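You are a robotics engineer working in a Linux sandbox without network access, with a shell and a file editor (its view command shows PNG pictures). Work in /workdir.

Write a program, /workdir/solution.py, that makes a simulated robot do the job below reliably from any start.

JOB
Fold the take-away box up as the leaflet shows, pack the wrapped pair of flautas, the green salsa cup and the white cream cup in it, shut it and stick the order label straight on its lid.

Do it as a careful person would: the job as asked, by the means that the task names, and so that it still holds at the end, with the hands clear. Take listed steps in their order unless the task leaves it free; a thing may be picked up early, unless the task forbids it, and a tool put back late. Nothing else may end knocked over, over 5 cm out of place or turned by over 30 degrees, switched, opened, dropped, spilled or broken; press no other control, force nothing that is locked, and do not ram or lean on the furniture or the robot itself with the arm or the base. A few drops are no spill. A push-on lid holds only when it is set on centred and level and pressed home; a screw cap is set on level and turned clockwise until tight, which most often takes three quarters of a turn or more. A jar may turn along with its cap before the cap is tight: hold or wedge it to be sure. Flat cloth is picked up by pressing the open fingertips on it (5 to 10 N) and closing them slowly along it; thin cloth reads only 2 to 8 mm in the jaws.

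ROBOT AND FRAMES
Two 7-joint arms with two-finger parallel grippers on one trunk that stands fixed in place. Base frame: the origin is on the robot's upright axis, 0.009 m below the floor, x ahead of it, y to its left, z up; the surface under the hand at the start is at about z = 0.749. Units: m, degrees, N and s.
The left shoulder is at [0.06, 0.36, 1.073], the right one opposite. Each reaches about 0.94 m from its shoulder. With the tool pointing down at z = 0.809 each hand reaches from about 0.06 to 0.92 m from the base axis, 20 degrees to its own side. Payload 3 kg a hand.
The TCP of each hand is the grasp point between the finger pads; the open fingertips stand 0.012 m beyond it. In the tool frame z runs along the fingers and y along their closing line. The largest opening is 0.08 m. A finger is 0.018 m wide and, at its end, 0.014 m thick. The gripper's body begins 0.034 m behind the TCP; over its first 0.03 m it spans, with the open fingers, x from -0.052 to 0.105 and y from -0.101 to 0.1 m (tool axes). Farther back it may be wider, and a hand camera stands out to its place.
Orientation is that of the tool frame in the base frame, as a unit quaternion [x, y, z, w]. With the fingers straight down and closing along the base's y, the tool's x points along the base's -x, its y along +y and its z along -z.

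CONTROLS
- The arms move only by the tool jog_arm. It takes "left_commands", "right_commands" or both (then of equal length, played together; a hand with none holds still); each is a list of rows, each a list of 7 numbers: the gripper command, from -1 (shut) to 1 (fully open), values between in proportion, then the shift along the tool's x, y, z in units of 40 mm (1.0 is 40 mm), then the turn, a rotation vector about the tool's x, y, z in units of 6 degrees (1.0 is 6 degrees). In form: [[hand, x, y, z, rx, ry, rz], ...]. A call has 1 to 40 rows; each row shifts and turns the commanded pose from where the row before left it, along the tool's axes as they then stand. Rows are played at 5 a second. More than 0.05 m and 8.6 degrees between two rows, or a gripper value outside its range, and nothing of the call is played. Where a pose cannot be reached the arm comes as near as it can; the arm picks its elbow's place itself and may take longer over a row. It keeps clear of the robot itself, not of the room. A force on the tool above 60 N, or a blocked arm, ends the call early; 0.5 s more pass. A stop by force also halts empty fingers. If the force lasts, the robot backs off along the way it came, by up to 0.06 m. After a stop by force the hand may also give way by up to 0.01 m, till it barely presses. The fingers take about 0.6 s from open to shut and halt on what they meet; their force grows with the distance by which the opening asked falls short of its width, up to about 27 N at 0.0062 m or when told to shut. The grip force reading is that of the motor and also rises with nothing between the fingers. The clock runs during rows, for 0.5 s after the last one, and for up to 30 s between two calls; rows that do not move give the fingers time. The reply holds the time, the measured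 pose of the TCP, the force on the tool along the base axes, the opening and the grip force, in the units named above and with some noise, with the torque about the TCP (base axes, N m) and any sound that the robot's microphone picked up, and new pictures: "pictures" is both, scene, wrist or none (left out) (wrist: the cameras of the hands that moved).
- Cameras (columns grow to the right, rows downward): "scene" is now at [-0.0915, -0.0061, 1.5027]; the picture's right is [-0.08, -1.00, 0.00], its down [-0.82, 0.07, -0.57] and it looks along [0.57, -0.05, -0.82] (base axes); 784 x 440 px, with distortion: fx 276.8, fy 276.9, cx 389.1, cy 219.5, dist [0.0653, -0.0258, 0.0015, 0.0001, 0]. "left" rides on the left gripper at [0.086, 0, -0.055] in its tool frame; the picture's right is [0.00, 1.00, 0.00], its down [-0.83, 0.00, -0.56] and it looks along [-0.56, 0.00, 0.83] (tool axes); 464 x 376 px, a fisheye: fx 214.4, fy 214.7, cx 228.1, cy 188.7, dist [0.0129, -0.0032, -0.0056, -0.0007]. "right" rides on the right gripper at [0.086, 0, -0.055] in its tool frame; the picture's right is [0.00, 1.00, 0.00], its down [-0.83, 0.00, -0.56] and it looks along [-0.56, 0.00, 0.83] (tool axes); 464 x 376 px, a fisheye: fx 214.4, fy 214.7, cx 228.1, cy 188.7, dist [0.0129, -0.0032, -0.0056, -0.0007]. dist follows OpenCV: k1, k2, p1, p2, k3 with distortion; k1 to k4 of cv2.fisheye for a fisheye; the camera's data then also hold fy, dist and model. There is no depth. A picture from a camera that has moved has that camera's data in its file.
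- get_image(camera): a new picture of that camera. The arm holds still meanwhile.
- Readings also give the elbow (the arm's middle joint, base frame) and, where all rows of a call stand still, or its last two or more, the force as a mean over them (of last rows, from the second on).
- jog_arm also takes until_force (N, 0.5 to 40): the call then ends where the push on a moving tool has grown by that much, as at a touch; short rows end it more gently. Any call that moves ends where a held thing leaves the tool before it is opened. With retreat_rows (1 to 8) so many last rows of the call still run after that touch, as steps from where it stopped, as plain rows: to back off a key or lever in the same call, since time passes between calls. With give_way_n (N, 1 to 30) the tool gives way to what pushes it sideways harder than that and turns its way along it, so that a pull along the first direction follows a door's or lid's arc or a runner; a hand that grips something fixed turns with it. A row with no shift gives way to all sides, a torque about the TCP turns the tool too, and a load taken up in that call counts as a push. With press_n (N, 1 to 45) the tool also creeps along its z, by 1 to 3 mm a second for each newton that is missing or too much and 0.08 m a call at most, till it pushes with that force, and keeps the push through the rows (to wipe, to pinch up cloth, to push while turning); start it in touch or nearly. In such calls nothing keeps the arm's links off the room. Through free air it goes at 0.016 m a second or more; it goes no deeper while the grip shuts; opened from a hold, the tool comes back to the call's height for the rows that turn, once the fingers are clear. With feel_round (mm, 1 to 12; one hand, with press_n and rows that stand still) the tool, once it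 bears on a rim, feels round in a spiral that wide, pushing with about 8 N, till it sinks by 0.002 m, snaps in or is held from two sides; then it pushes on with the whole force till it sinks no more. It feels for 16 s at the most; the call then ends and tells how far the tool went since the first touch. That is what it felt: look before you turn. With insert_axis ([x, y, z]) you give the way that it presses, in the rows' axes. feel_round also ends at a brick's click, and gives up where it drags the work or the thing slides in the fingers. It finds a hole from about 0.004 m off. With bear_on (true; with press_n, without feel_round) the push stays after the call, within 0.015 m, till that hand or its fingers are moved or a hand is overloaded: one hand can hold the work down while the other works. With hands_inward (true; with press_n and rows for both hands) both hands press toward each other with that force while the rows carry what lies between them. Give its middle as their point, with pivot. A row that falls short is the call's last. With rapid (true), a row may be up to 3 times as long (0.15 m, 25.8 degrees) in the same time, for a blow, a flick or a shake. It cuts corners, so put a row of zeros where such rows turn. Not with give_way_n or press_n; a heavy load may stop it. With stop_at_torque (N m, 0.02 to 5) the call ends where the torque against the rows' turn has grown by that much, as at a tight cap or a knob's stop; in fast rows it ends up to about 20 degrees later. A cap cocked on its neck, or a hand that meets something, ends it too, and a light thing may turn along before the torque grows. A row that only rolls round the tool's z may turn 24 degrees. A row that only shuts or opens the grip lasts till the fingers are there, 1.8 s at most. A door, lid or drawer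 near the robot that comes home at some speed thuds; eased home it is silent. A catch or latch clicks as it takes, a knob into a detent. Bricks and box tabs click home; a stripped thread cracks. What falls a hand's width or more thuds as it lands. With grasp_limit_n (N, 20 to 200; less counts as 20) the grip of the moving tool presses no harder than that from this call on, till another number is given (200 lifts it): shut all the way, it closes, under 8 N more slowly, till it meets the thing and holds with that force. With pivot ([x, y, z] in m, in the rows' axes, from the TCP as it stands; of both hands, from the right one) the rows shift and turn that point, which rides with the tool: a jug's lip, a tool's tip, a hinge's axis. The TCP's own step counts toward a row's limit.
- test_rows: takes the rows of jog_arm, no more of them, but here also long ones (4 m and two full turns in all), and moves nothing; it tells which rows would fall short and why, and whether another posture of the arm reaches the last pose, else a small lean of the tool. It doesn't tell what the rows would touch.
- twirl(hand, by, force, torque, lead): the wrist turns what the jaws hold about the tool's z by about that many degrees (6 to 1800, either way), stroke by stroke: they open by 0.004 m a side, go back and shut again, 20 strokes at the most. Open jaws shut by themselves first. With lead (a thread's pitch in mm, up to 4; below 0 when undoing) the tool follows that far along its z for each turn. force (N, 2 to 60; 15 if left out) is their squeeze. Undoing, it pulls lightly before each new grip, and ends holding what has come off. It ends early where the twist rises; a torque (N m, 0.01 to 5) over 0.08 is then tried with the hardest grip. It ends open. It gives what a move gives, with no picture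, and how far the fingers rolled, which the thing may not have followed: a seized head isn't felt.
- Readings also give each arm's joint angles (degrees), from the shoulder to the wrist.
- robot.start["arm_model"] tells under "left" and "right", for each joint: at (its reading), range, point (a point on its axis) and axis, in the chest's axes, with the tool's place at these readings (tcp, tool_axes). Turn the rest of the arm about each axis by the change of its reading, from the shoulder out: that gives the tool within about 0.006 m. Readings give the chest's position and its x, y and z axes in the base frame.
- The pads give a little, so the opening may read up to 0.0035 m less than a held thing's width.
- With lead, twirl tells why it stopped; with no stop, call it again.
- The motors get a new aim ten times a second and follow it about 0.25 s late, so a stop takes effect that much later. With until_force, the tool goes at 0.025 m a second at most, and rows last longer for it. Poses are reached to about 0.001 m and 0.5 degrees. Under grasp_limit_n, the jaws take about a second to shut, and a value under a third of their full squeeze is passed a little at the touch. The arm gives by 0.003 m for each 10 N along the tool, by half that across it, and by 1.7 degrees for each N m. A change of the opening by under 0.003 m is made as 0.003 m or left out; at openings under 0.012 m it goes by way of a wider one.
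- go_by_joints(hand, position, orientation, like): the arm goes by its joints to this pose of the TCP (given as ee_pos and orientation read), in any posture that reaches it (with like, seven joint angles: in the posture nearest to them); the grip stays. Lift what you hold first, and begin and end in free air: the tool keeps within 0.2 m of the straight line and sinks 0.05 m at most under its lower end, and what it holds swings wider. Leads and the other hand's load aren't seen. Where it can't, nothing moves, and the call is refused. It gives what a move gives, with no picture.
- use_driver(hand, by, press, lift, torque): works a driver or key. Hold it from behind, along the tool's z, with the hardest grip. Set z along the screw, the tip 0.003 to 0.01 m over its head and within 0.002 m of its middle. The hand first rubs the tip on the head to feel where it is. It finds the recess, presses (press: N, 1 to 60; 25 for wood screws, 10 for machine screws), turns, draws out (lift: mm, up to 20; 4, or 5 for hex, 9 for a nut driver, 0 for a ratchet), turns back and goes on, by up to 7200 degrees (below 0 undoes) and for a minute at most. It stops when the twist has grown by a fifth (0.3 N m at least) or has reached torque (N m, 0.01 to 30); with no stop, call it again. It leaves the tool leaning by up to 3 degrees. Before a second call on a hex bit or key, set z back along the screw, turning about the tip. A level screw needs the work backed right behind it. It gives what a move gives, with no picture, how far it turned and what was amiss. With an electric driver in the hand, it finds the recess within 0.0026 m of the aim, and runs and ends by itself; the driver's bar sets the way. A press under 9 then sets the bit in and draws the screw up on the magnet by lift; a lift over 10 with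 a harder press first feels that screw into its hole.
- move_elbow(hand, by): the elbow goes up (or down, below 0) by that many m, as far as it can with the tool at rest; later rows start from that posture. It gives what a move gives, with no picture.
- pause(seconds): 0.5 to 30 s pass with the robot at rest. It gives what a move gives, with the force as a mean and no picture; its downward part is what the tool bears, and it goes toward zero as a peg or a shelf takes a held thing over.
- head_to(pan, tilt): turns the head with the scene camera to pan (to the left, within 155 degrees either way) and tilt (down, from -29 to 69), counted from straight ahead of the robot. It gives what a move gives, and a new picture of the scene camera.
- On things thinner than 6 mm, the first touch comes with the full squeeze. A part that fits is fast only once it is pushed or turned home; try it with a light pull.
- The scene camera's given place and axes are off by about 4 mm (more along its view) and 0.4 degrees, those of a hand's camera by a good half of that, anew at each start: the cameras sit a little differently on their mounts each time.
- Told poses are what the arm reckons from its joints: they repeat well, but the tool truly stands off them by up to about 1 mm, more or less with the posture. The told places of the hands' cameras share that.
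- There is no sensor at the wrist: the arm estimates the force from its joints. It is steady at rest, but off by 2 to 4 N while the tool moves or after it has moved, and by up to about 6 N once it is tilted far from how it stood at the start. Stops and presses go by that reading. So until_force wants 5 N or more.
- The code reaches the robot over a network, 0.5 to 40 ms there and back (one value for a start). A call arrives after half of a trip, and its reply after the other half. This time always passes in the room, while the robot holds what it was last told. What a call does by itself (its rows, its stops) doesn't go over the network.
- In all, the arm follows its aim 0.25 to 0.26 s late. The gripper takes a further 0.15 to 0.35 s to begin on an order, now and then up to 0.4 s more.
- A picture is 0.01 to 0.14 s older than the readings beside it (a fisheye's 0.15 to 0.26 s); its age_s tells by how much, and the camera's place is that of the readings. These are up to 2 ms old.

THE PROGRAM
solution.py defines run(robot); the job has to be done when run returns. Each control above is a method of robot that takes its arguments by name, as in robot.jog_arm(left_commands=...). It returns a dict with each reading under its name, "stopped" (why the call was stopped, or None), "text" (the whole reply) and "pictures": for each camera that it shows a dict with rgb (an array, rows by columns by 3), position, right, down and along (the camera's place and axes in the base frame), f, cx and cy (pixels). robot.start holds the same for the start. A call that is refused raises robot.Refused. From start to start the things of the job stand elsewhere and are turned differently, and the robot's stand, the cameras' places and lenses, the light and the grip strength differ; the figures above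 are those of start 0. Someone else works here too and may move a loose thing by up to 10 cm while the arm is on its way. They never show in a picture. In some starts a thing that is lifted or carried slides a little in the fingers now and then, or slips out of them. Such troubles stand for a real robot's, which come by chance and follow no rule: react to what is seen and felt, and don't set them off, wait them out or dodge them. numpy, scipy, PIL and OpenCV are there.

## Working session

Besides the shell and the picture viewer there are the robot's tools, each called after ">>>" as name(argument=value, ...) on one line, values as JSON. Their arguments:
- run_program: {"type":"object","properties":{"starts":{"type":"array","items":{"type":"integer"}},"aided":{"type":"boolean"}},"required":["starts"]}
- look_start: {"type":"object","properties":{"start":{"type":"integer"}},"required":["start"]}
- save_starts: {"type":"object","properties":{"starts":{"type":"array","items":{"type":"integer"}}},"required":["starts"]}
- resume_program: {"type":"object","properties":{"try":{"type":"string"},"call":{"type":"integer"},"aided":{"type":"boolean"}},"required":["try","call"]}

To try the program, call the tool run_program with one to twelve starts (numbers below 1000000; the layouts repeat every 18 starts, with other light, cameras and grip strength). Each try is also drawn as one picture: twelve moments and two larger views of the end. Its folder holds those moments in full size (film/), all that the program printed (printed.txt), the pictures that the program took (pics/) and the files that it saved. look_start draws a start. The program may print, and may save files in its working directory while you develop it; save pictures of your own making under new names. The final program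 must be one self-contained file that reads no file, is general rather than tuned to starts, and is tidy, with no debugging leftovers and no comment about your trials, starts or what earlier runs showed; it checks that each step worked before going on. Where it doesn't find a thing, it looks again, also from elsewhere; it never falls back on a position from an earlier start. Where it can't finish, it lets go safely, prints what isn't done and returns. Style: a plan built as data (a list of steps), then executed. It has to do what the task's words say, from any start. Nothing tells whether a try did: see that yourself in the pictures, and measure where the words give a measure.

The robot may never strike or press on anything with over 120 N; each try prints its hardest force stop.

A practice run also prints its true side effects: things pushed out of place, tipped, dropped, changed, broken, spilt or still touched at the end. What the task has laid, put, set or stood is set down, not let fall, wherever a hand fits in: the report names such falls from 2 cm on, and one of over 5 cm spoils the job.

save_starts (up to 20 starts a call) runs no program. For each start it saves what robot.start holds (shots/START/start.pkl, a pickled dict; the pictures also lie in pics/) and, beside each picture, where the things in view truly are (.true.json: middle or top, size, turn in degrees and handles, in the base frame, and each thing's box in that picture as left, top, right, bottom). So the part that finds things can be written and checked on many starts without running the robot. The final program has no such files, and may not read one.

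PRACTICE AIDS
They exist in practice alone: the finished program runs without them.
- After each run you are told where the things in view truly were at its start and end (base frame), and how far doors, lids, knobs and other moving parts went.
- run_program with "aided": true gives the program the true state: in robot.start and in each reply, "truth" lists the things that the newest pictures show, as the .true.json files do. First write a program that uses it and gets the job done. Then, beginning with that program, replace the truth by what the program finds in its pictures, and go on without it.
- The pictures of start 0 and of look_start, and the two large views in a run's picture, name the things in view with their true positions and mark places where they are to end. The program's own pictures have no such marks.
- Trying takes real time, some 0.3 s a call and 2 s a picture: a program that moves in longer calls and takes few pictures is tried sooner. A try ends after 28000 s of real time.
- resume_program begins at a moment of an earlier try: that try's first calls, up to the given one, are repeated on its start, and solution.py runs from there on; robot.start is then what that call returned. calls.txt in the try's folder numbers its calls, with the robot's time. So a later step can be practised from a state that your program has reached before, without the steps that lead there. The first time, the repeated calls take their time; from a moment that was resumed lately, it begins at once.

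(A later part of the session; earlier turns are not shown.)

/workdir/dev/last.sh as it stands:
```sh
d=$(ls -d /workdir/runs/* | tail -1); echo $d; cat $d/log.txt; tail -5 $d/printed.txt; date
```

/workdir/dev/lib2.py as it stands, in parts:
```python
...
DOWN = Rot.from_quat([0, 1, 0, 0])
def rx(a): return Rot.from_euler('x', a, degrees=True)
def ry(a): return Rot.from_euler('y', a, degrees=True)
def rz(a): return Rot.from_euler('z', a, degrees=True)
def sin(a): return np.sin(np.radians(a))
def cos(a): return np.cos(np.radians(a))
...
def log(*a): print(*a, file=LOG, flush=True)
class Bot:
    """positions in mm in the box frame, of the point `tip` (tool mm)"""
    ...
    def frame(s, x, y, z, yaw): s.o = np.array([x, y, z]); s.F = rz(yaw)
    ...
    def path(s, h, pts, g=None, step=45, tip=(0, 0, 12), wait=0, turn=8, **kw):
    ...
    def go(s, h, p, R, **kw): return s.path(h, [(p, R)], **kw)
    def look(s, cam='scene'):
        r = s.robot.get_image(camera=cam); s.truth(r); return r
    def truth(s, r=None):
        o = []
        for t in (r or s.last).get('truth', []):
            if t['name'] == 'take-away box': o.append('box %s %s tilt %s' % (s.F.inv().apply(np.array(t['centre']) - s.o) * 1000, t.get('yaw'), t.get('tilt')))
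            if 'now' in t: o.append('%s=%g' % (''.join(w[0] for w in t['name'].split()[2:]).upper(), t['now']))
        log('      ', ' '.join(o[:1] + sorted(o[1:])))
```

>>> run_program(starts=[14], aided=true)

```text
start 14: the program ran to its end; ended at 69 s after 33 calls; force stops 0; side effects: order box is still touched; picture: runs/005_start14/film.png
truly, at the start (base frame, m): take-away box middle [0.506, -0.002, 0.741], turned -96.0 degrees; wrapped pair of flautas middle [0.502, 0.328, 0.76], turned -78.0 degrees; take-away box inside top [0.509, -0.003, 0.743], turned -96.0 degrees; green salsa cup middle [0.4, 0.346, 0.76], turned -78.0 degrees; white cream cup middle [0.415, 0.272, 0.76], turned -78.0 degrees; order label middle [0.583, -0.401, 0.815], turned -75.0 degrees; take-away box right wall top middle [0.487, -0.166, 0.741], turned to 0.0 degrees (shut 90.0, open 0.0); take-away box right outer wall middle [0.491, -0.131, 0.741], turned to 0.0 degrees (shut 90.0, open 0.0); take-away box right inner wall middle [0.483, -0.2, 0.741], turned to 0.0 degrees (shut 90.0, open 0.0); take-away box left inner wall middle [0.528, 0.196, 0.741], turned to 0.0 degrees (shut 90.0, open 0.0); pink prep board middle [0.447, 0.317, 0.743], turned -78.0 degrees; take-away box right back ear middle [0.583, -0.134, 0.741], turned to 0.0 degrees (shut 90.0, open 0.0); take-away box left wall top middle [0.524, 0.162, 0.741], turned to 0.0 degrees (shut 90.0, open 0.0); take-away box left outer wall middle [0.52, 0.127, 0.741], turned to 0.0 degrees (shut 90.0, open 0.0); take-away box right front ear middle [0.401, -0.113, 0.741], turned to -0.0 degrees (shut 90.0, open 0.0); take-away box left front ear middle [0.428, 0.13, 0.741], turned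 to -0.0 degrees (shut 90.0, open 0.0)
truly, at the end (base frame, m): take-away box middle [0.508, -0.002, 0.741], turned -96.0 degrees; wrapped pair of flautas middle [0.502, 0.328, 0.76], turned -78.0 degrees; take-away box inside top [0.512, -0.003, 0.743], turned -96.0 degrees; green salsa cup middle [0.4, 0.346, 0.76], turned -78.0 degrees; white cream cup middle [0.415, 0.272, 0.76], turned -78.0 degrees; order label middle [0.583, -0.401, 0.815], turned -75.0 degrees; take-away box left outer wall middle [0.521, 0.127, 0.741], turned to 0.0 degrees (shut 90.0, open 0.0); take-away box left back ear middle [0.611, 0.11, 0.741], turned to 0.0 degrees (shut 90.0, open 0.0); take-away box right front ear middle [0.404, -0.115, 0.741], turned to -0.0 degrees (shut 90.0, open 0.0); take-away box left wall top middle [0.524, 0.162, 0.741], turned to -0.0 degrees (shut 90.0, open 0.0); take-away box front wall middle [0.415, 0.007, 0.741], turned to 0.0 degrees (shut 90.0, open 0.0); take-away box back wall middle [0.6, -0.012, 0.741], turned to 0.0 degrees (shut 90.0, open 0.0); take-away box left inner wall middle [0.528, 0.196, 0.741], turned to -0.0 degrees (shut 90.0, open 0.0); take-away box left front ear middle [0.429, 0.129, 0.741], turned to 0.0 degrees (shut 90.0, open 0.0); take-away box right outer wall middle [0.494, -0.132, 0.741], turned to -0.0 degrees (shut 90.0, open 0.0); take-away box right wall top middle [0.491, -0.166, 0.741], turned to -0.0 degrees (shut 90.0, open 0.0)
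truly, parts that move: take-away box right wall top turns from 90 (shut) to 0 (open) degrees: 0 at the start, 0 to 0 on the way, -0 at the end; take-away box right outer wall turns from 90 (shut) to 0 (open) degrees: 0 at the start, 0 to 0 on the way, -0 at the end; take-away box right inner wall turns from 90 (shut) to 0 (open) degrees: 0 at the start, 0 to 0 on the way, 0 at the end; take-away box left inner wall turns from 90 (shut) to 0 (open) degrees: 0 at the start, 0 to 0 on the way, -0 at the end; take-away box right back ear turns from 90 (shut) to 0 (open) degrees: 0 at the start, 0 to 0 on the way, 0 at the end; take-away box left wall top turns from 90 (shut) to 0 (open) degrees: 0 at the start, 0 to 0 on the way, -0 at the end; take-away box left outer wall turns from 90 (shut) to 0 (open) degrees: 0 at the start, 0 to 0 on the way, 0 at the end; take-away box right front ear turns from 90 (shut) to 0 (open) degrees: -0 at the start, -0 to -0 on the way, -0 at the end
```

```bash
/workdir/dev/last.sh
```

```text
/workdir/runs/005_start14
       box [0. 0. 1.] -96.0 tilt 0 LFE=-0 LIW=0 LOW=0 LWT=0 RBE=0 RFE=-0 RIW=0 ROW=0 RWT=0
t1.5 R [-140. -150.  150.] -> [-139.7 -150.3  150.1] e0.2 FL [ 0.4  0.  -0.1] FR [-1.6 -1.  -1.3] 
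t4.7 L [30. 85. 30.] -> [29.9 84.7 29.6] e0.3 FL [2.8 0.2 1.4] FR [-1.2 -0.7  0. ] 
t6.6 L [30. 85.  0.] -> [30.  84.6  5.7] e0.4 FL [-1.2  0.9 15.6] FR [-1.1 -0.7  0.2] 
t8.1 R [-140.  -70.   10.] -> [-140.8  -69.9   10.8] e0.2 FL [-1.1  0.3 15.8] FR [-0.6 -0.3  0.6] 
t9.4 R [-130.   -70.     0.3] -> [-130.1  -69.6    1.5] e0.2 FL [-1.   0.9 15.7] FR [-0.7  0.2  0.5] 
       box [0. 0. 1.] -96.0 tilt 0 BW=0 FW=0 LBE=0 LFE=0 LIW=-0 LLW=0 LOW=0 LWT=-0 RFE=-0 ROW=-0
t10.6 R [-126.   -70.     0.3] -> [-126.6  -70.     0.4] e0.2 FL [-1.1  1.  15.7] FR [-1.  -0.6  0.2] 
t11.7 R [-125.   -70.     0.3] -> [-125.7  -70.1    0.9] e0.2 FL [-1.   1.  15.6] FR [-0.9 -1.3  0. ] 
t12.8 R [-124.   -70.     0.3] -> [-124.9  -70.     0.7] e0.2 FL [-0.8  1.  15.5] FR [-1.5 -1.4  0.4] 
t13.9 R [-123.   -70.     0.3] -> [-123.9  -70.5    0.7] e0.2 FL [-0.2  0.9 15.2] FR [-2.5 -2.2  0.1] 
t15.1 R [-122.   -70.     0.3] -> [-122.9  -70.6    0.7] e0.3 FL [ 0.9  1.  15.1] FR [-3.3 -2.9  0.6] 
t16.4 R [-122.   -70.     3.5] -> [-122.   -69.9    3.8] e0.2 FL [ 1.4  0.8 15. ] FR [-0.3 -1.   0.8] 
       box [2.  0.2 1. ] -96.0 tilt 0 BW=-0 FW=0 LBE=0 LFE=0 LIW=-0 LLW=0 LOW=0 LWT=-0 RFE=0 ROW=0
t17.7 R [-121.8  -70.     6.6] -> [-122.6  -70.2    7. ] e0.2 FL [ 1.3  0.9 15.1] FR [-0.5 -1.3  1.5] 
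       box [2.  0.2 1. ] -96.0 tilt 0 BW=0 FW=0 LBE=0 LFE=0 LIW=-0 LLW=0 LOW=0 LWT=-0 RFE=0 ROW=0
t19.2 R [-121.3  -70.    10.8] -> [-121.8  -70.2   11.2] e0.2 FL [ 1.5  0.8 15. ] FR [-0.8  0.1  1.4] 
       box [2.  0.2 1. ] -96.0 tilt 0 BW=0 FW=0 LBE=0 LFE=0 LIW=-0 LLW=0 LOW=0 LWT=-0 RFE=0 ROW=0
t20.7 R [-120.2  -70.    16. ] -> [-120.9  -70.2   16.7] e0.1 FL [ 1.6  0.9 15.1] FR [1.5 0.6 1. ] 
       box [2.  0.2 1. ] -96.0 tilt 0 BW=0 FW=0 LBE=0 LFE=0 LIW=-0 LLW=0 LOW=0 LWT=-0 RFE=0 ROW=0
t22.2 R [-118.8  -70.    21.1] -> [-119.2  -70.1   22. ] e0.1 FL [ 1.3  0.9 15.2] FR [0.1 0.3 0.2] 
       box [2.  0.2 1. ] -96.0 tilt 0 BW=0 FW=0 LBE=0 LFE=0 LIW=-0 LLW=0 LOW=0 LWT=-0 RFE=0 ROW=-0
t23.8 R [-117.7  -70.    16.6] -> [-118.1  -69.9   17.2] e0.1 FL [ 1.4  0.8 15. ] FR [0.1 0.8 1.1] 
       box [2.  0.2 1. ] -96.0 tilt 0 BW=0 FW=0 LBE=0 LFE=0 LIW=-0 LLW=0 LOW=0 LWT=-0 RFE=0 ROW=-0
t25.7 R [-110.2  -70.    13.9] -> [-110.9  -69.7   14.8] e0.1 FL [ 1.5  0.8 15.1] FR [ 0.7 -0.4 -0.1] 
       box [2.  0.2 1. ] -96.0 tilt 0 BW=0 FW=0 LBE=0 LFE=0 LIW=-0 LLW=0 LOW=0 LWT=-0 RFE=-0 ROW=-0
t28.0 R [-105.8  -70.    24.8] -> [-106.5  -70.3   25.6] e0.1 FL [ 1.5  0.8 15. ] FR [ 0.4 -0.5  0.5] 
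       box [2.  0.2 1. ] -96.0 tilt 0 BW=0 FW=0 LBE=0 LFE=0 LIW=-0 LLW=0 LOW=0 LWT=-0 RFE=-0 ROW=-0
t30.3 R [-111.1  -70.     8.2] -> [-111.9  -70.2    8.2] e0.1 FL [ 1.5  0.8 15. ] FR [ 2.  -0.6  0.5] 
       box [2.  0.2 1. ] -96.0 tilt 0 BW=0 FW=0 LBE=0 LFE=0 LIW=-0 LLW=0 LOW=0 LWT=-0 RFE=-0 ROW=-0
t32.6 R [-95.2 -70.   38.5] -> [-96.2 -70.3  39.1] e0.1 FL [ 1.5  0.8 15. ] FR [-1.4  1.1  0. ] 
       box [2.  0.2 1. ] -96.0 tilt 0 BW=0 FW=0 LBE=0 LFE=0 LIW=-0 LOW=0 LWT=-0 RFE=-0 ROW=-0 RWT=-0
t35.0 R [-111.1  -70.     8.2] -> [-111.5  -70.3    9. ] e0.1 FL [ 1.5  0.8 15. ] FR [ 0.4 -1.3  1.2] 
       box [2.  0.2 1. ] -96.0 tilt 0 BW=0 FW=0 LBE=0 LFE=0 LIW=-0 LLW=0 LOW=0 LWT=-0 RFE=-0 ROW=-0
t37.3 R [-80.5 -70.   47.8] -> [-80.9 -70.2  48.8] e0.1 FL [ 1.5  0.9 15. ] FR [-0.4  0.1 -0. ] 
       box [2.  0.2 1. ] -96.0 tilt 0 BW=0 FW=0 LBE=0 LFE=0 LIW=-0 LOW=0 LWT=-0 RFE=-0 ROW=-0 RWT=-0
t39.6 R [-109.2  -70.    16.7] -> [-110.1  -70.4   17. ] e0.1 FL [ 1.5  0.9 15. ] FR [ 1.5 -0.4  0.7] 
       box [2.  0.2 1. ] -96.0 tilt 0 BW=0 FW=0 LBE=0 LFE=0 LIW=-0 LLW=0 LOW=0 LWT=-0 RFE=-0 ROW=-0
t41.9 R [-63.5 -70.   51.5] -> [-63.8 -70.2  52.2] e0.1 FL [ 1.5  0.8 15.1] FR [0.4 0.2 1.5] 
       box [2.  0.2 1. ] -96.0 tilt 0 BW=0 FW=0 LBE=0 LFE=0 LIW=-0 LOW=0 LWT=-0 RFE=-0 ROW=-0 RWT=-0
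t44.2 R [-105.8  -70.    24.8] -> [-106.8  -70.3   25.4] e0.1 FL [ 1.6  0.9 15. ] FR [-0.1 -1.6  0.6] 
       box [2.  0.2 1. ] -96.0 tilt 0 BW=0 FW=0 LBE=0 LFE=0 LIW=-0 LLW=0 LOW=0 LWT=-0 RFE=-0 ROW=-0
t46.6 R [-46.3 -70.   49.2] -> [-47.  -70.4  50.3] e0.3 FL [ 1.2  1.  15.4] FR [-0.1 -1.2  1. ] 
       box [2.  0.2 1. ] -96.0 tilt 0 BW=0 FW=0 LBE=0 LFE=0 LIW=-0 LOW=0 LWT=-0 RFE=-0 ROW=-0 RWT=-0
t48.9 R [-95.2 -70.   38.5] -> [-95.7 -69.8  39.6] e0.2 FL [ 1.4  0.8 15.3] FR [ 0.9 -0.8  0.5] 
       box [2.  0.2 1. ] -96.0 tilt 0 BW=0 FW=0 LBE=0 LFE=0 LIW=-0 LOW=0 LWT=-0 RFE=-0 ROW=-0 RWT=-0
t51.2 R [-30.9 -70.   41.1] -> [-31.7 -70.   42.1] e0.3 FL [ 1.4  0.7 15.5] FR [-0.8  0.  -0.3] 
       box [2.  0.2 1. ] -96.0 tilt 0 BW=0 FW=0 LBE=0 LFE=0 LIW=-0 LOW=0 LWT=-0 RFE=-0 ROW=-0 RWT=-0
t53.5 R [-88.2 -70.   43.8] -> [-88.8 -70.2  45.2] e0.2 FL [ 1.7  0.5 15.3] FR [-0.3  0.   0.8] 
       box [2.  0.2 1. ] -96.0 tilt 0 BW=0 FW=0 LBE=0 LFE=0 LIW=-0 LOW=0 LWT=-0 RFE=-0 ROW=-0 RWT=-0
t55.9 R [-19.2 -70.   28.2] -> [-19.6 -69.9  28.9] e0.1 FL [ 1.6  0.3 15.5] FR [-0.8 -0.3 -0.3] 
       box [2.  0.2 1. ] -96.0 tilt 0 BW=0 FW=0 LBE=0 LFE=0 LIW=-0 LOW=0 LWT=-0 RFE=-0 ROW=-0 RWT=-0
t58.2 R [-88.2 -70.   43.8] -> [-88.4 -70.3  44.7] e0.3 FL [ 1.4  0.1 15.4] FR [-1.2 -1.4 -0.5] 
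       box [2.  0.2 1. ] -96.0 tilt 0 BW=0 FW=0 LBE=0 LFE=0 LIW=-0 LOW=0 LWT=-0 RFE=-0 ROW=-0 RWT=-0
       box [2.  0.2 1. ] -96.0 tilt 0 BW=0 FW=0 LBE=0 LFE=0 LIW=-0 LOW=0 LWT=-0 RFE=-0 ROW=-0 RWT=-0
       box [2.  0.2 1. ] -96.0 tilt 0 BW=0 FW=0 LBE=0 LFE=0 LIW=-0 LOW=0 LWT=-0 RFE=-0 ROW=-0 RWT=-0
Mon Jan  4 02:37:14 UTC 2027
```

```bash
cd /workdir && python3 - <<'EOF'
s=open('dev/lib2.py').read()
s=s.replace("if 'now' in t: o.append","if 'now' in t and abs(t['now']) > 0.5: o.append")
s=s.replace("log('      ', ' '.join(o[:1] + sorted(o[1:])))","log('      ', ' '.join(o[:1] + sorted(o[1:])).replace(' tilt 0', ''))")
open('dev/lib2.py','w').write(s)
EOF
cat dev/lib2.py > solution.py; cat >> solution.py <<'EOF'
def run(robot):
    b = Bot(robot); b.frame(0.506, -0.002, 0.740, -6.4); b.truth()
    RL = ry(20) * DOWN
    V = -30
    b.go('right', [-140, -150, 150], DOWN, g=-1)
    b.go('left', [40, V, 30], RL, g=-1)
    b.go('left', [40, V, -1], RL, step=5)
    b.path('right', [([-140, V, 30], DOWN), ([-140, V, 10], DOWN)])
    T = (-9, 0, 12)
    b.go('right', [-130, V, 0.3], DOWN, tip=T, step=3, pictures='wrist'); b.truth()
    for u in (-124, -122.5):
        b.go('right', [u, V, 0.0], DOWN, tip=T, wait=2)
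    def arc(a, r, d=0): return [-61.5 - r * cos(a) - d * sin(a), V, 1.5 + r * sin(a) - d * cos(a)]
    for a in (3, 6, 10, 15):
        b.go('right', arc(a, 60.5, 1.2), ry(-a * 1.0) * DOWN, tip=T, wait=2, step=2); b.truth()
    R = ry(-20) * DOWN
    b.go('right', arc(20, 60.5, 1.2), R, tip=T, wait=2, step=2); b.truth()
    R = ry(-30) * DOWN
    b.go('right', arc(30, 60.5, 1.2), R, tip=T, wait=2, step=2, pictures='wrist'); b.truth()
    b.go('right', arc(30, 57, 4), R, tip=T, wait=2, step=2); b.truth()
    b.go('right', arc(40, 50, 5), R, tip=T, wait=2, step=2); b.truth()
    a0 = 40
    for a in (10, 50, 10, 70, 20, 90, 30, 110, 50, 130, 60, 150, 60):
        if a == 70:
            b.path('left', [([40, V, 40], RL), ([30, 85, 30], rx(-30) * rz(-90) * DOWN), ([30, 85, 10], rx(-30) * rz(-90) * DOWN), ([30, 85, 0], rx(-30) * rz(-90) * DOWN)]); V = -60
        b.path('right', [(arc(x, 50, 2), ry(-30 + max(0, x - 90) * 0.4) * DOWN) for x in np.linspace(a0, a, 7)[1:]], tip=T, wait=3); b.truth(); a0 = a
    b.last = robot.pause(seconds=10); b.truth()
    b.look()
EOF
```

```text
(no output)
```

>>> run_program(starts=[14], aided=true)

```text
start 14: the program ran to its end; ended at 68 s after 31 calls; force stops 0; side effects: order box is still touched; picture: runs/006_start14/film.png
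truly, at the start (base frame, m): take-away box middle [0.506, -0.002, 0.741], turned -96.0 degrees; wrapped pair of flautas middle [0.502, 0.328, 0.76], turned -78.0 degrees; take-away box inside top [0.509, -0.003, 0.743], turned -96.0 degrees; green salsa cup middle [0.4, 0.346, 0.76], turned -78.0 degrees; white cream cup middle [0.415, 0.272, 0.76], turned -78.0 degrees; order label middle [0.583, -0.401, 0.815], turned -75.0 degrees; take-away box right wall top middle [0.487, -0.166, 0.741], turned to 0.0 degrees (shut 90.0, open 0.0); take-away box right outer wall middle [0.491, -0.131, 0.741], turned to 0.0 degrees (shut 90.0, open 0.0); take-away box right inner wall middle [0.483, -0.2, 0.741], turned to 0.0 degrees (shut 90.0, open 0.0); take-away box left inner wall middle [0.528, 0.196, 0.741], turned to 0.0 degrees (shut 90.0, open 0.0); pink prep board middle [0.447, 0.317, 0.743], turned -78.0 degrees; take-away box right back ear middle [0.583, -0.134, 0.741], turned to 0.0 degrees (shut 90.0, open 0.0); take-away box left wall top middle [0.524, 0.162, 0.741], turned to 0.0 degrees (shut 90.0, open 0.0); take-away box left outer wall middle [0.52, 0.127, 0.741], turned to 0.0 degrees (shut 90.0, open 0.0); take-away box right front ear middle [0.401, -0.113, 0.741], turned to -0.0 degrees (shut 90.0, open 0.0); take-away box left front ear middle [0.428, 0.13, 0.741], turned to -0.0 degrees (shut 90.0, open 0.0)
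truly, at the end (base frame, m): take-away box middle [0.507, -0.004, 0.741], turned -97.0 degrees; wrapped pair of flautas middle [0.502, 0.328, 0.76], turned -78.0 degrees; take-away box inside top [0.511, -0.004, 0.743], turned -97.0 degrees; green salsa cup middle [0.4, 0.346, 0.76], turned -78.0 degrees; white cream cup middle [0.415, 0.272, 0.76], turned -78.0 degrees; order label middle [0.583, -0.401, 0.815], turned -75.0 degrees; take-away box left outer wall middle [0.522, 0.126, 0.741], turned to 0.0 degrees (shut 90.0, open 0.0); take-away box left back ear middle [0.612, 0.108, 0.741], turned to 0.0 degrees (shut 90.0, open 0.0); take-away box front wall middle [0.415, 0.007, 0.741], turned to 0.0 degrees (shut 90.0, open 0.0); take-away box left wall top middle [0.526, 0.16, 0.741], turned to -0.0 degrees (shut 90.0, open 0.0); take-away box right front ear middle [0.402, -0.115, 0.741], turned to 0.0 degrees (shut 90.0, open 0.0); take-away box left inner wall middle [0.53, 0.194, 0.741], turned to -0.0 degrees (shut 90.0, open 0.0); take-away box back wall middle [0.6, -0.014, 0.741], turned to 0.0 degrees (shut 90.0, open 0.0); take-away box left front ear middle [0.43, 0.128, 0.741], turned to 0.0 degrees (shut 90.0, open 0.0); take-away box right outer wall middle [0.493, -0.133, 0.741], turned to -0.0 degrees (shut 90.0, open 0.0); take-away box right wall top middle [0.489, -0.167, 0.741], turned to -0.0 degrees (shut 90.0, open 0.0)
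truly, parts that move: take-away box right wall top turns from 90 (shut) to 0 (open) degrees: 0 at the start, 0 to 0 on the way, -0 at the end; take-away box right outer wall turns from 90 (shut) to 0 (open) degrees: 0 at the start, 0 to 0 on the way, -0 at the end; take-away box right inner wall turns from 90 (shut) to 0 (open) degrees: 0 at the start, 0 to 0 on the way, 0 at the end; take-away box left inner wall turns from 90 (shut) to 0 (open) degrees: 0 at the start, 0 to 0 on the way, -0 at the end; take-away box right back ear turns from 90 (shut) to 0 (open) degrees: 0 at the start, 0 to 0 on the way, 0 at the end; take-away box left wall top turns from 90 (shut) to 0 (open) degrees: 0 at the start, 0 to 0 on the way, -0 at the end; take-away box left outer wall turns from 90 (shut) to 0 (open) degrees: 0 at the start, 0 to 0 on the way, 0 at the end; take-away box right front ear turns from 90 (shut) to 0 (open) degrees: -0 at the start, -0 to -0 on the way, 0 at the end
```

```bash
/workdir/dev/last.sh
```

```text
/workdir/runs/006_start14
       box [0. 0. 1.] -96.0
t1.5 R [-140. -150.  150.] -> [-139.7 -150.3  150.1] e0.2 FL [ 0.4  0.  -0.1] FR [-1.6 -1.  -1.3] 
t3.7 L [ 40. -30.  30.] -> [ 39.7 -30.   30.1] e0.4 FL [ 0.6 -0.6 -0.1] FR [-0.5 -2.6  0.3] 
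t5.6 L [ 40. -30.  -1.] -> [ 41.1 -30.8   5.5] e0.4 FL [-2.7  1.  14.4] FR [-0.2 -2.6 -0.4] 
t7.1 R [-140.  -30.   10.] -> [-140.9  -30.4   10.5] e0.2 FL [-3.6  0.7 15. ] FR [-0.8  1.1  1.4] 
t8.4 R [-130.   -30.     0.3] -> [-130.5  -29.5    1.2] e0.2 FL [-3.9  1.5 15.6] FR [-0.4 -0.   1.3] 
       box [ 0.1 -1.   1. ] -96.0
t9.6 R [-124.  -30.    0.] -> [-124.6  -29.9    0.9] e0.2 FL [-3.6  1.5 15.1] FR [-0.6 -0.4  0.8] 
t10.7 R [-122.5  -30.     0. ] -> [-123.5  -29.7    1. ] e0.2 FL [-2.9  1.1 14.6] FR [-3.5 -0.5  1.4] 
t12.0 R [-122.   -30.     3.5] -> [-122.5  -29.5    4.9] e0.1 FL [-1.6  0.5 14.2] FR [-0.7 -1.4  0.7] 
       box [ 1.1 -0.9  1. ] -96.0 FW=0.6
t13.3 R [-121.8  -30.     6.6] -> [-122.3  -29.4    7.8] e0.3 FL [-1.7  0.6 14.3] FR [-1.1 -1.   1.1] 
       box [ 1.1 -0.9  1. ] -96.0 FW=0.6
t14.8 R [-121.3  -30.    10.8] -> [-121.5  -30.    11.6] e0.4 FL [-1.5  0.4 14.2] FR [0.3 0.2 0.6] 
       box [ 1.1 -0.9  1. ] -96.0 FW=0.6
t16.3 R [-120.2  -30.    16. ] -> [-120.7  -29.5   16. ] e0.2 FL [-1.5  0.4 14.2] FR [-1.  -0.5  0.7] 
       box [ 1.1 -0.9  1. ] -96.0 FW=0.6
t17.9 R [-118.8  -30.    21.1] -> [-119.1  -29.8   21.5] e0.2 FL [-1.5  0.5 14.2] FR [-0.1 -1.8  0.9] 
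       box [ 1.1 -0.9  1. ] -96.0 FW=0.6
t20.0 R [-114.5  -30.    30.7] -> [-114.5  -30.4   31.1] e0.4 FL [-1.4  0.5 14.1] FR [ 1.2  0.1 -0.1] 
       box [ 1.1 -0.9  1. ] -96.0 FW=0.6
t21.5 R [-112.9  -30.    26.5] -> [-113.3  -29.7   27. ] e0.4 FL [-1.4  0.5 14.1] FR [ 1.  -0.3 -0.2] 
       box [ 1.1 -0.9  1. ] -96.0 FW=0.6
t23.6 R [-103.   -30.    29.8] -> [-103.2  -29.7   30.9] e0.3 FL [-1.4  0.4 14.1] FR [1.2 0.  0.6] 
       box [ 1.1 -0.9  1. ] -96.0 FW=0.6
t25.9 R [-111.1  -30.     8.2] -> [-112.1  -30.     9.6] e0.3 FL [-1.3  0.4 14.1] FR [ 1.4 -1.2  2.2] 
       box [ 1.1 -0.9  1. ] -96.0
t28.3 R [-95.2 -30.   38.5] -> [-95.7 -30.2  39.3] e0.3 FL [-1.5  0.4 14.2] FR [ 0.3 -1.1 -0.9] 
       box [ 1.1 -0.9  1. ] -96.0
t30.6 R [-111.1  -30.     8.2] -> [-111.3  -30.     9.8] e0.3 FL [-1.3  0.4 14.1] FR [ 1.5 -1.7  2. ] 
       box [ 1.1 -0.9  1. ] -96.0
t34.3 L [30. 85.  0.] -> [30.2 84.9  5.6] e0.2 FL [-1.1  1.6 16.5] FR [ 1.1 -0.9  1.9] 
t36.6 R [-80.5 -60.   47.8] -> [-80.7 -59.8  49. ] e0.3 FL [-0.9  1.1 16.6] FR [ 0.2 -0.7  0.9] 
       box [ 1.1 -0.9  1. ] -96.0
t39.0 R [-109.2  -60.    16.7] -> [-109.7  -60.2   17.3] e0.3 FL [-0.8  1.  16.5] FR [-0.1 -0.5  0.1] 
       box [ 1.1 -0.9  1. ] -96.0
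t41.3 R [-63.5 -60.   51.5] -> [-64.3 -59.8  52.9] e0.3 FL [-0.8  1.  16.5] FR [ 1.9 -0.8  0.8] 
       box [ 1.1 -0.9  1. ] -96.0
t43.6 R [-105.8  -60.    24.8] -> [-106.2  -60.3   25.5] e0.3 FL [-0.6  0.9 16.4] FR [ 0.1 -1.4 -0.4] 
       box [ 1.1 -0.9  1. ] -96.0
t45.9 R [-46.3 -60.   49.2] -> [-46.  -60.3  50.2] e0.2 FL [-0.   1.3 17.2] FR [-0.5  1.1  0.6] 
       box [ 1.1 -0.9  1. ] -96.0
t48.2 R [-95.2 -60.   38.5] -> [-95.6 -60.4  38.8] e0.2 FL [ 0.8  1.1 16.9] FR [ 0.5  0.1 -0.1] 
       box [ 1.1 -0.9  1. ] -96.0
t50.6 R [-30.9 -60.   41.1] -> [-31.1 -60.1  41.6] e0.2 FL [-0.   1.6 17.3] FR [-1.3 -0.2  0.5] 
       box [ 1.1 -0.9  1. ] -96.0
t52.9 R [-88.2 -60.   43.8] -> [-88.3 -60.1  44.8] e0.3 FL [ 0.6  1.2 16.9] FR [ 0.4 -1.3 -0.2] 
       box [ 1.1 -0.9  1. ] -96.0
t55.2 R [-19.2 -60.   28.2] -> [-19.6 -60.1  28.7] e0.2 FL [ 0.4  1.4 17.3] FR [-0.8  0.4  0.8] 
       box [ 1.1 -0.9  1. ] -96.0
t57.5 R [-88.2 -60.   43.8] -> [-89.  -59.8  44.6] e0.1 FL [ 0.8  1.2 17.1] FR [-1.2 -1.1 -0.7] 
       box [ 1.1 -0.9  1. ] -97.0
       box [ 1.2 -1.9  1. ] -97.0
       box [ 1.2 -1.9  1. ] -97.0
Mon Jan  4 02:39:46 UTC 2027
```

```bash
cd /workdir && cat >> dev/lib2.py <<'EOF'
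    def ang(s, name):
        for t in s.last.get('truth', []):
            if 'now' in t and ''.join(w[0] for w in t['name'].split()[2:]).upper() == name: return t['now']
    def boxpos(s):
        for t in s.last.get('truth', []):
            if t['name'] == 'take-away box': return s.F.inv().apply(np.array(t['centre']) - s.o) * 1000
EOF
cat dev/lib2.py > solution.py; cat >> solution.py <<'EOF'
def run(robot):
    b = Bot(robot); b.frame(0.506, -0.002, 0.740, -6.4); b.truth()
    RL = ry(20) * DOWN
    V = -30
    b.go('right', [-140, -150, 150], DOWN, g=-1)
    b.go('left', [50, V, 30], RL, g=-1)
    b.go('left', [50, V, -6], RL, step=5)
    b.path('right', [([-140, V, 30], DOWN), ([-140, V, 10], DOWN)])
    T = (-9, 0, 12)
    b.go('right', [-129, V, -1], DOWN, tip=T, step=3, pictures='wrist'); b.truth()
    b.go('right', [-120, V, -1.0], DOWN, tip=T, step=3); b.truth()
    for z in (1, 3, 5, 8, 12):
        b.go('right', [-120 + z * 0.2, V, z], DOWN, tip=T, step=1.5); b.truth()
    if b.ang('FW') < 5:
        u = b.boxpos()[0]
        T = (0, -40, 12); R = ry(-4) * rz(-90) * DOWN
        T = (0, 40, 12); R = ry(-4) * rz(90) * DOWN
        b.path('right', [([-150, V, 30], DOWN)])
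        b.go('right', [-135, V, 15], R, tip=T, g=1)
        b.go('right', [u - 129, V, -0.5], R, tip=T, step=3, pictures='wrist'); b.truth()
        b.go('right', [u - 120, V, -0.5], R, tip=T, step=3); b.truth()
        for z in (1, 3, 5, 8, 12):
            b.go('right', [u - 120 + z * 0.2, V, z], R, tip=T, step=1.5); b.truth()
    b.look('right')
EOF
```

```text
(no output)
```

>>> run_program(starts=[14], aided=true)

```text
start 14: the program ran to its end; ended at 32 s after 21 calls; force stops 0; side effects: order box is still touched; picture: runs/007_start14/film.png
truly, at the start (base frame, m): take-away box middle [0.506, -0.002, 0.741], turned -96.0 degrees; wrapped pair of flautas middle [0.502, 0.328, 0.76], turned -78.0 degrees; take-away box inside top [0.509, -0.003, 0.743], turned -96.0 degrees; green salsa cup middle [0.4, 0.346, 0.76], turned -78.0 degrees; white cream cup middle [0.415, 0.272, 0.76], turned -78.0 degrees; order label middle [0.583, -0.401, 0.815], turned -75.0 degrees; take-away box right wall top middle [0.487, -0.166, 0.741], turned to 0.0 degrees (shut 90.0, open 0.0); take-away box right outer wall middle [0.491, -0.131, 0.741], turned to 0.0 degrees (shut 90.0, open 0.0); take-away box right inner wall middle [0.483, -0.2, 0.741], turned to 0.0 degrees (shut 90.0, open 0.0); take-away box left inner wall middle [0.528, 0.196, 0.741], turned to 0.0 degrees (shut 90.0, open 0.0); pink prep board middle [0.447, 0.317, 0.743], turned -78.0 degrees; take-away box right back ear middle [0.583, -0.134, 0.741], turned to 0.0 degrees (shut 90.0, open 0.0); take-away box left wall top middle [0.524, 0.162, 0.741], turned to 0.0 degrees (shut 90.0, open 0.0); take-away box left outer wall middle [0.52, 0.127, 0.741], turned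 to 0.0 degrees (shut 90.0, open 0.0); take-away box right front ear middle [0.401, -0.113, 0.741], turned to -0.0 degrees (shut 90.0, open 0.0); take-away box left front ear middle [0.428, 0.13, 0.741], turned to -0.0 degrees (shut 90.0, open 0.0)
truly, at the end (base frame, m): take-away box middle [0.515, 0.003, 0.741], turned -98.0 degrees; wrapped pair of flautas middle [0.502, 0.328, 0.76], turned -78.0 degrees; take-away box inside top [0.519, 0.003, 0.743], turned -98.0 degrees; green salsa cup middle [0.4, 0.346, 0.76], turned -78.0 degrees; white cream cup middle [0.415, 0.272, 0.76], turned -78.0 degrees; order label middle [0.583, -0.401, 0.815], turned -75.0 degrees; take-away box front wall middle [0.423, 0.016, 0.742], turned to 1.1 degrees (shut 90.0, open 0.0); take-away box back wall middle [0.607, -0.009, 0.741], turned to 0.0 degrees (shut 90.0, open 0.0); take-away box right front ear middle [0.408, -0.106, 0.742], turned to -0.1 degrees (shut 90.0, open 0.0); take-away box right back ear middle [0.589, -0.13, 0.741], turned to 0.1 degrees (shut 90.0, open 0.0); take-away box right outer wall middle [0.498, -0.126, 0.741], turned to 0.1 degrees (shut 90.0, open 0.0); take-away box lid middle [0.698, -0.021, 0.741], turned to 0.0 degrees (shut 90.0, open 0.0); take-away box right wall top middle [0.493, -0.16, 0.741], turned to -0.0 degrees (shut 90.0, open 0.0); take-away box right lid wing middle [0.684, -0.131, 0.741], turned to 0.0 degrees (shut 90.0, open 0.0); take-away box left back ear middle [0.622, 0.112, 0.741], turned to 0.0 degrees (shut 90.0, open 0.0); take-away box left outer wall middle [0.532, 0.132, 0.741], turned to 0.0 degrees (shut 90.0, open 0.0)
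truly, parts that move: take-away box right wall top turns from 90 (shut) to 0 (open) degrees: 0 at the start, 0 to 0 on the way, -0 at the end; take-away box right outer wall turns from 90 (shut) to 0 (open) degrees: 0 at the start, 0 to 0.4 on the way, 0.1 at the end; take-away box right inner wall turns from 90 (shut) to 0 (open) degrees: 0 at the start, 0 to 0 on the way, 0 at the end; take-away box left inner wall turns from 90 (shut) to 0 (open) degrees: 0 at the start, 0 to 0 on the way, 0 at the end; take-away box right back ear turns from 90 (shut) to 0 (open) degrees: 0 at the start, 0 to 0.1 on the way, 0.1 at the end; take-away box left wall top turns from 90 (shut) to 0 (open) degrees: 0 at the start, 0 to 0 on the way, 0 at the end; take-away box left outer wall turns from 90 (shut) to 0 (open) degrees: 0 at the start, 0 to 0 on the way, 0 at the end; take-away box right front ear turns from 90 (shut) to 0 (open) degrees: -0 at the start, -0.1 to -0 on the way, -0.1 at the end
```

```bash
/workdir/dev/last.sh
```

```text
/workdir/runs/007_start14
       box [0. 0. 1.] -96.0
t1.5 R [-140. -150.  150.] -> [-139.7 -150.3  150.1] e0.2 FL [ 0.4  0.  -0.1] FR [-1.6 -1.  -1.3] 
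t3.7 L [ 50. -30.  30.] -> [ 50.  -30.3  29.6] e0.3 FL [ 0.5 -0.7 -0.3] FR [-1.5 -2.2 -0.1] 
t5.8 L [ 50. -30.  -6.] -> [ 51.6 -30.6   5.4] e0.5 FL [-5.5  2.7 21.1] FR [-0.7 -2.3 -0.7] 
t7.3 R [-140.  -30.   10.] -> [-140.6  -29.8   10.6] e0.2 FL [-5.4  3.3 21.9] FR [-1.3  0.7  1.7] 
t8.6 R [-129.  -30.   -1.] -> [-130.2  -29.9    0.1] e0.2 FL [-4.7  3.6 21.3] FR [-1.7 -0.1  3.5] 
       box [ 1.1 -0.9  1. ] -96.0
t9.9 R [-120.  -30.   -1.] -> [-122.8  -29.8    0.2] e0.3 FL [-3.6  2.9 20.8] FR [-8.5 -0.1  4.6] 
       box [ 1.1 -0.9  1. ] -96.0
t10.9 R [-119.8  -30.     1. ] -> [-122.   -30.1    0.4] e0.3 FL [-1.9  1.8 20.3] FR [-7.5 -0.8  0.9] 
       box [ 2.2 -1.8  1. ] -96.0
t11.8 R [-119.4  -30.     3. ] -> [-121.7  -30.     2.3] e0.3 FL [-0.6  1.2 20.4] FR [-5.8  0.   0.6] 
       box [ 2.2 -1.8  2. ] -96.0 FW=0.9
t12.7 R [-119.  -30.    5.] -> [-121.5  -30.2    4.1] e0.4 FL [ 0.1  1.  19.7] FR [-8.3 -0.6  0.3] 
       box [ 3.2 -1.7  2. ] -96.0 tilt 1 BW=0.9 FW=1.1
t13.8 R [-118.4  -30.     8. ] -> [-121.   -30.3    7.3] e0.4 FL [ 0.7  0.8 19.5] FR [-8.9 -1.2  0.9] 
       box [ 3.2 -1.7  3. ] -96.0 tilt 2 BW=1.8 FW=1.3
t14.9 R [-117.6  -30.    12. ] -> [-121.   -30.3   10.8] e0.5 FL [ 1.1  0.6 19.4] FR [-7.8 -0.3  0.9] 
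       box [ 3.2 -1.7  3. ] -96.0 tilt 2 BW=2.1 FW=2.1
t15.7 R [-150.  -30.   30.] -> [-149.9  -30.3   30.2] e0.1 FL [ 0.9  0.9 19.2] FR [-1.9 -1.1  0.2] 
t18.6 R [-135.  -30.   15.] -> [-134.2  -35.7   15.8] e5.0 FL [ 2.8 19.7 21. ] FR [ -6.2 -26.    6.3] 
t20.5 R [-125.8  -30.    -0.5] -> [-127.1  -34.1    6.6] e5.8 FL [ 6.  22.4 19.9] FR [-11.8 -27.5  18.2] 
       box [7.4 5.9 1. ] -98.0 FW=1.1
t21.8 R [-116.8  -30.    -0.5] -> [-125.2  -34.1    5.6] e5.8 FL [ 6.6 22.6 19.2] FR [-14.1 -28.9  17.4] 
   RESYNC [24.2, 28.6, 11.6, 138.0, -49.8, 9.2, 2.3]
       box [7.4 5.9 1. ] -98.0 FW=1.1
t24.0 R [-116.6  -30.     1. ] -> [-125.1  -34.1    5.6] e5.8 FL [ 6.8 22.7 19.1] FR [-13.9 -28.8  17.2] 
   RESYNC [24.2, 28.6, 11.6, 137.9, -49.8, 9.2, 2.3]
       box [7.4 5.9 1. ] -98.0 FW=1.1
t25.9 R [-116.2  -30.     3. ] -> [-125.   -34.     5.6] e5.8 FL [ 7.1 22.7 19.1] FR [-13.6 -28.6  17.3] 
   RESYNC [24.2, 28.6, 11.7, 137.9, -49.8, 9.2, 2.3]
       box [8.4 6.  1. ] -98.0 FW=1.1
t27.8 R [-115.8  -30.     5. ] -> [-124.9  -34.     5.6] e5.8 FL [ 7.2 22.8 19. ] FR [-13.4 -28.5  17.2] 
   RESYNC [24.2, 28.6, 11.7, 137.9, -49.8, 9.2, 2.3]
       box [8.4 6.  1. ] -98.0 FW=1.1
t29.9 R [-115.2  -30.     8. ] -> [-124.9  -34.     5.6] e5.8 FL [ 7.2 22.9 19.1] FR [-13.3 -28.5  17.1] 
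   RESYNC [24.2, 28.6, 11.7, 137.9, -49.9, 9.2, 2.3]
       box [8.4 6.  1. ] -98.0 FW=1.1
t32.2 R [-114.4  -30.    12. ] -> [-124.8  -33.9    5.6] e5.8 FL [ 7.4 23.  19. ] FR [-12.8 -28.2  17. ] 
   RESYNC [24.2, 28.6, 11.7, 137.9, -49.8, 9.2, 2.3]
       box [8.4 6.  1. ] -98.0 FW=1.1
       box [8.4 6.  1. ] -98.0 FW=1.1
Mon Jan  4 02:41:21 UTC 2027
```

```bash
cd /workdir && cat dev/lib2.py > solution.py; cat >> solution.py <<'EOF'
def run(robot):
    b = Bot(robot); b.frame(0.506, -0.002, 0.740, -6.4); b.truth()
    RL = rz(-30) * rx(-35) * rz(90) * DOWN
    V = 25
    b.go('right', [-140, -150, 150], DOWN, g=-1)
    b.go('left', [20, V, 30], RL, g=-1)
    b.go('left', [20, V, -4], RL, step=5)
    b.path('right', [([-140, V, 30], DOWN), ([-140, V, 10], DOWN)])
    T = (-9, 0, 12)
    b.go('right', [-129, V, -1], DOWN, tip=T, step=3, pictures='wrist'); b.truth()
    b.go('right', [-120, V, -1.0], DOWN, tip=T, step=3); b.truth()
    def arc(a, r, d=0): return [-61.5 - r * cos(a) - d * sin(a), V, 1.5 + r * sin(a) - d * cos(a)]
    for a in (5, 10, 20, 30):
        b.go('right', arc(a, 58.5, 2), ry(-a * 1.0) * DOWN, tip=T, wait=2, step=2); b.truth()
    R = ry(-30) * DOWN
    b.go('right', arc(31, 64, 2), R, tip=T, wait=2, step=2); b.truth()
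    a = b.ang('FW')
    b.go('right', arc(a, 67, 10), R, tip=T, wait=2, step=4); b.truth()
    b.go('right', arc(a, 50, 5), R, tip=T, wait=2, step=4); b.truth()
    a0 = a
    for a in (50, 20, 70, 30, 90, 40, 110, 50, 130, 70, 150, 70):
        if a == 70:
            b.path('left', [([20, V, 40], RL), ([40, 70, 30], RL), ([40, 70, 10], RL), ([40, 70, -2], RL)]); V = -60
        b.path('right', [(arc(x, 50, 2), ry(-30 + max(0, x - 90) * 0.4) * DOWN) for x in np.linspace(a0, a, 7)[1:]], tip=T, wait=3); b.truth(); a0 = a
    b.last = robot.pause(seconds=10); b.truth()
    b.look()
EOF
```

```text
(no output)
```

>>> run_program(starts=[14], aided=true)

```text
start 14: the program ran to its end; ended at 69 s after 30 calls; force stops 1, the hardest at 73 N; side effects: order box is still touched; order box left side is still touched; picture: runs/008_start14/film.png
truly, at the start (base frame, m): take-away box middle [0.506, -0.002, 0.741], turned -96.0 degrees; wrapped pair of flautas middle [0.502, 0.328, 0.76], turned -78.0 degrees; take-away box inside top [0.509, -0.003, 0.743], turned -96.0 degrees; green salsa cup middle [0.4, 0.346, 0.76], turned -78.0 degrees; white cream cup middle [0.415, 0.272, 0.76], turned -78.0 degrees; order label middle [0.583, -0.401, 0.815], turned -75.0 degrees; take-away box right wall top middle [0.487, -0.166, 0.741], turned to 0.0 degrees (shut 90.0, open 0.0); take-away box right outer wall middle [0.491, -0.131, 0.741], turned to 0.0 degrees (shut 90.0, open 0.0); take-away box right inner wall middle [0.483, -0.2, 0.741], turned to 0.0 degrees (shut 90.0, open 0.0); take-away box left inner wall middle [0.528, 0.196, 0.741], turned to 0.0 degrees (shut 90.0, open 0.0); pink prep board middle [0.447, 0.317, 0.743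], turned -78.0 degrees; take-away box right back ear middle [0.583, -0.134, 0.741], turned to 0.0 degrees (shut 90.0, open 0.0); take-away box left wall top middle [0.524, 0.162, 0.741], turned to 0.0 degrees (shut 90.0, open 0.0); take-away box left outer wall middle [0.52, 0.127, 0.741], turned to 0.0 degrees (shut 90.0, open 0.0); take-away box right front ear middle [0.401, -0.113, 0.741], turned to -0.0 degrees (shut 90.0, open 0.0); take-away box left front ear middle [0.428, 0.13, 0.741], turned to -0.0 degrees (shut 90.0, open 0.0)
truly, at the end (base frame, m): take-away box middle [0.507, -0.032, 0.741], turned -96.0 degrees; wrapped pair of flautas middle [0.502, 0.328, 0.76], turned -78.0 degrees; take-away box inside top [0.511, -0.032, 0.743], turned -96.0 degrees; green salsa cup middle [0.4, 0.346, 0.76], turned -78.0 degrees; white cream cup middle [0.415, 0.272, 0.76], turned -78.0 degrees; order label middle [0.583, -0.401, 0.815], turned -75.0 degrees; take-away box left outer wall middle [0.521, 0.098, 0.741], turned to 0.0 degrees (shut 90.0, open 0.0); take-away box left back ear middle [0.611, 0.081, 0.741], turned to 0.1 degrees (shut 90.0, open 0.0); take-away box front wall middle [0.415, -0.022, 0.741], turned to 0.1 degrees (shut 90.0, open 0.0); take-away box left wall top middle [0.524, 0.132, 0.741], turned to 0.0 degrees (shut 90.0, open 0.0); take-away box left inner wall middle [0.528, 0.167, 0.741], turned to 0.0 degrees (shut 90.0, open 0.0); take-away box right front ear middle [0.403, -0.144, 0.741], turned to 0.0 degrees (shut 90.0, open 0.0); take-away box back wall middle [0.6, -0.041, 0.741], turned to 0.0 degrees (shut 90.0, open 0.0); take-away box left front ear middle [0.429, 0.1, 0.741], turned to 0.1 degrees (shut 90.0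, open 0.0); take-away box left lid wing middle [0.703, 0.059, 0.741], turned to 0.1 degrees (shut 90.0, open 0.0); take-away box right outer wall middle [0.494, -0.161, 0.741], turned to -0.0 degrees (shut 90.0, open 0.0)
truly, parts that move: take-away box right wall top turns from 90 (shut) to 0 (open) degrees: 0 at the start, 0 to 0 on the way, 0 at the end; take-away box right outer wall turns from 90 (shut) to 0 (open) degrees: 0 at the start, 0 to 0 on the way, -0 at the end; take-away box right inner wall turns from 90 (shut) to 0 (open) degrees: 0 at the start, 0 to 0 on the way, 0 at the end; take-away box left inner wall turns from 90 (shut) to 0 (open) degrees: 0 at the start, 0 to 0 on the way, 0 at the end; take-away box right back ear turns from 90 (shut) to 0 (open) degrees: 0 at the start, 0 to 0 on the way, 0 at the end; take-away box left wall top turns from 90 (shut) to 0 (open) degrees: 0 at the start, 0 to 0 on the way, 0 at the end; take-away box left outer wall turns from 90 (shut) to 0 (open) degrees: 0 at the start, 0 to 0 on the way, 0 at the end; take-away box right front ear turns from 90 (shut) to 0 (open) degrees: -0 at the start, -0 to -0 on the way, 0 at the end
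```

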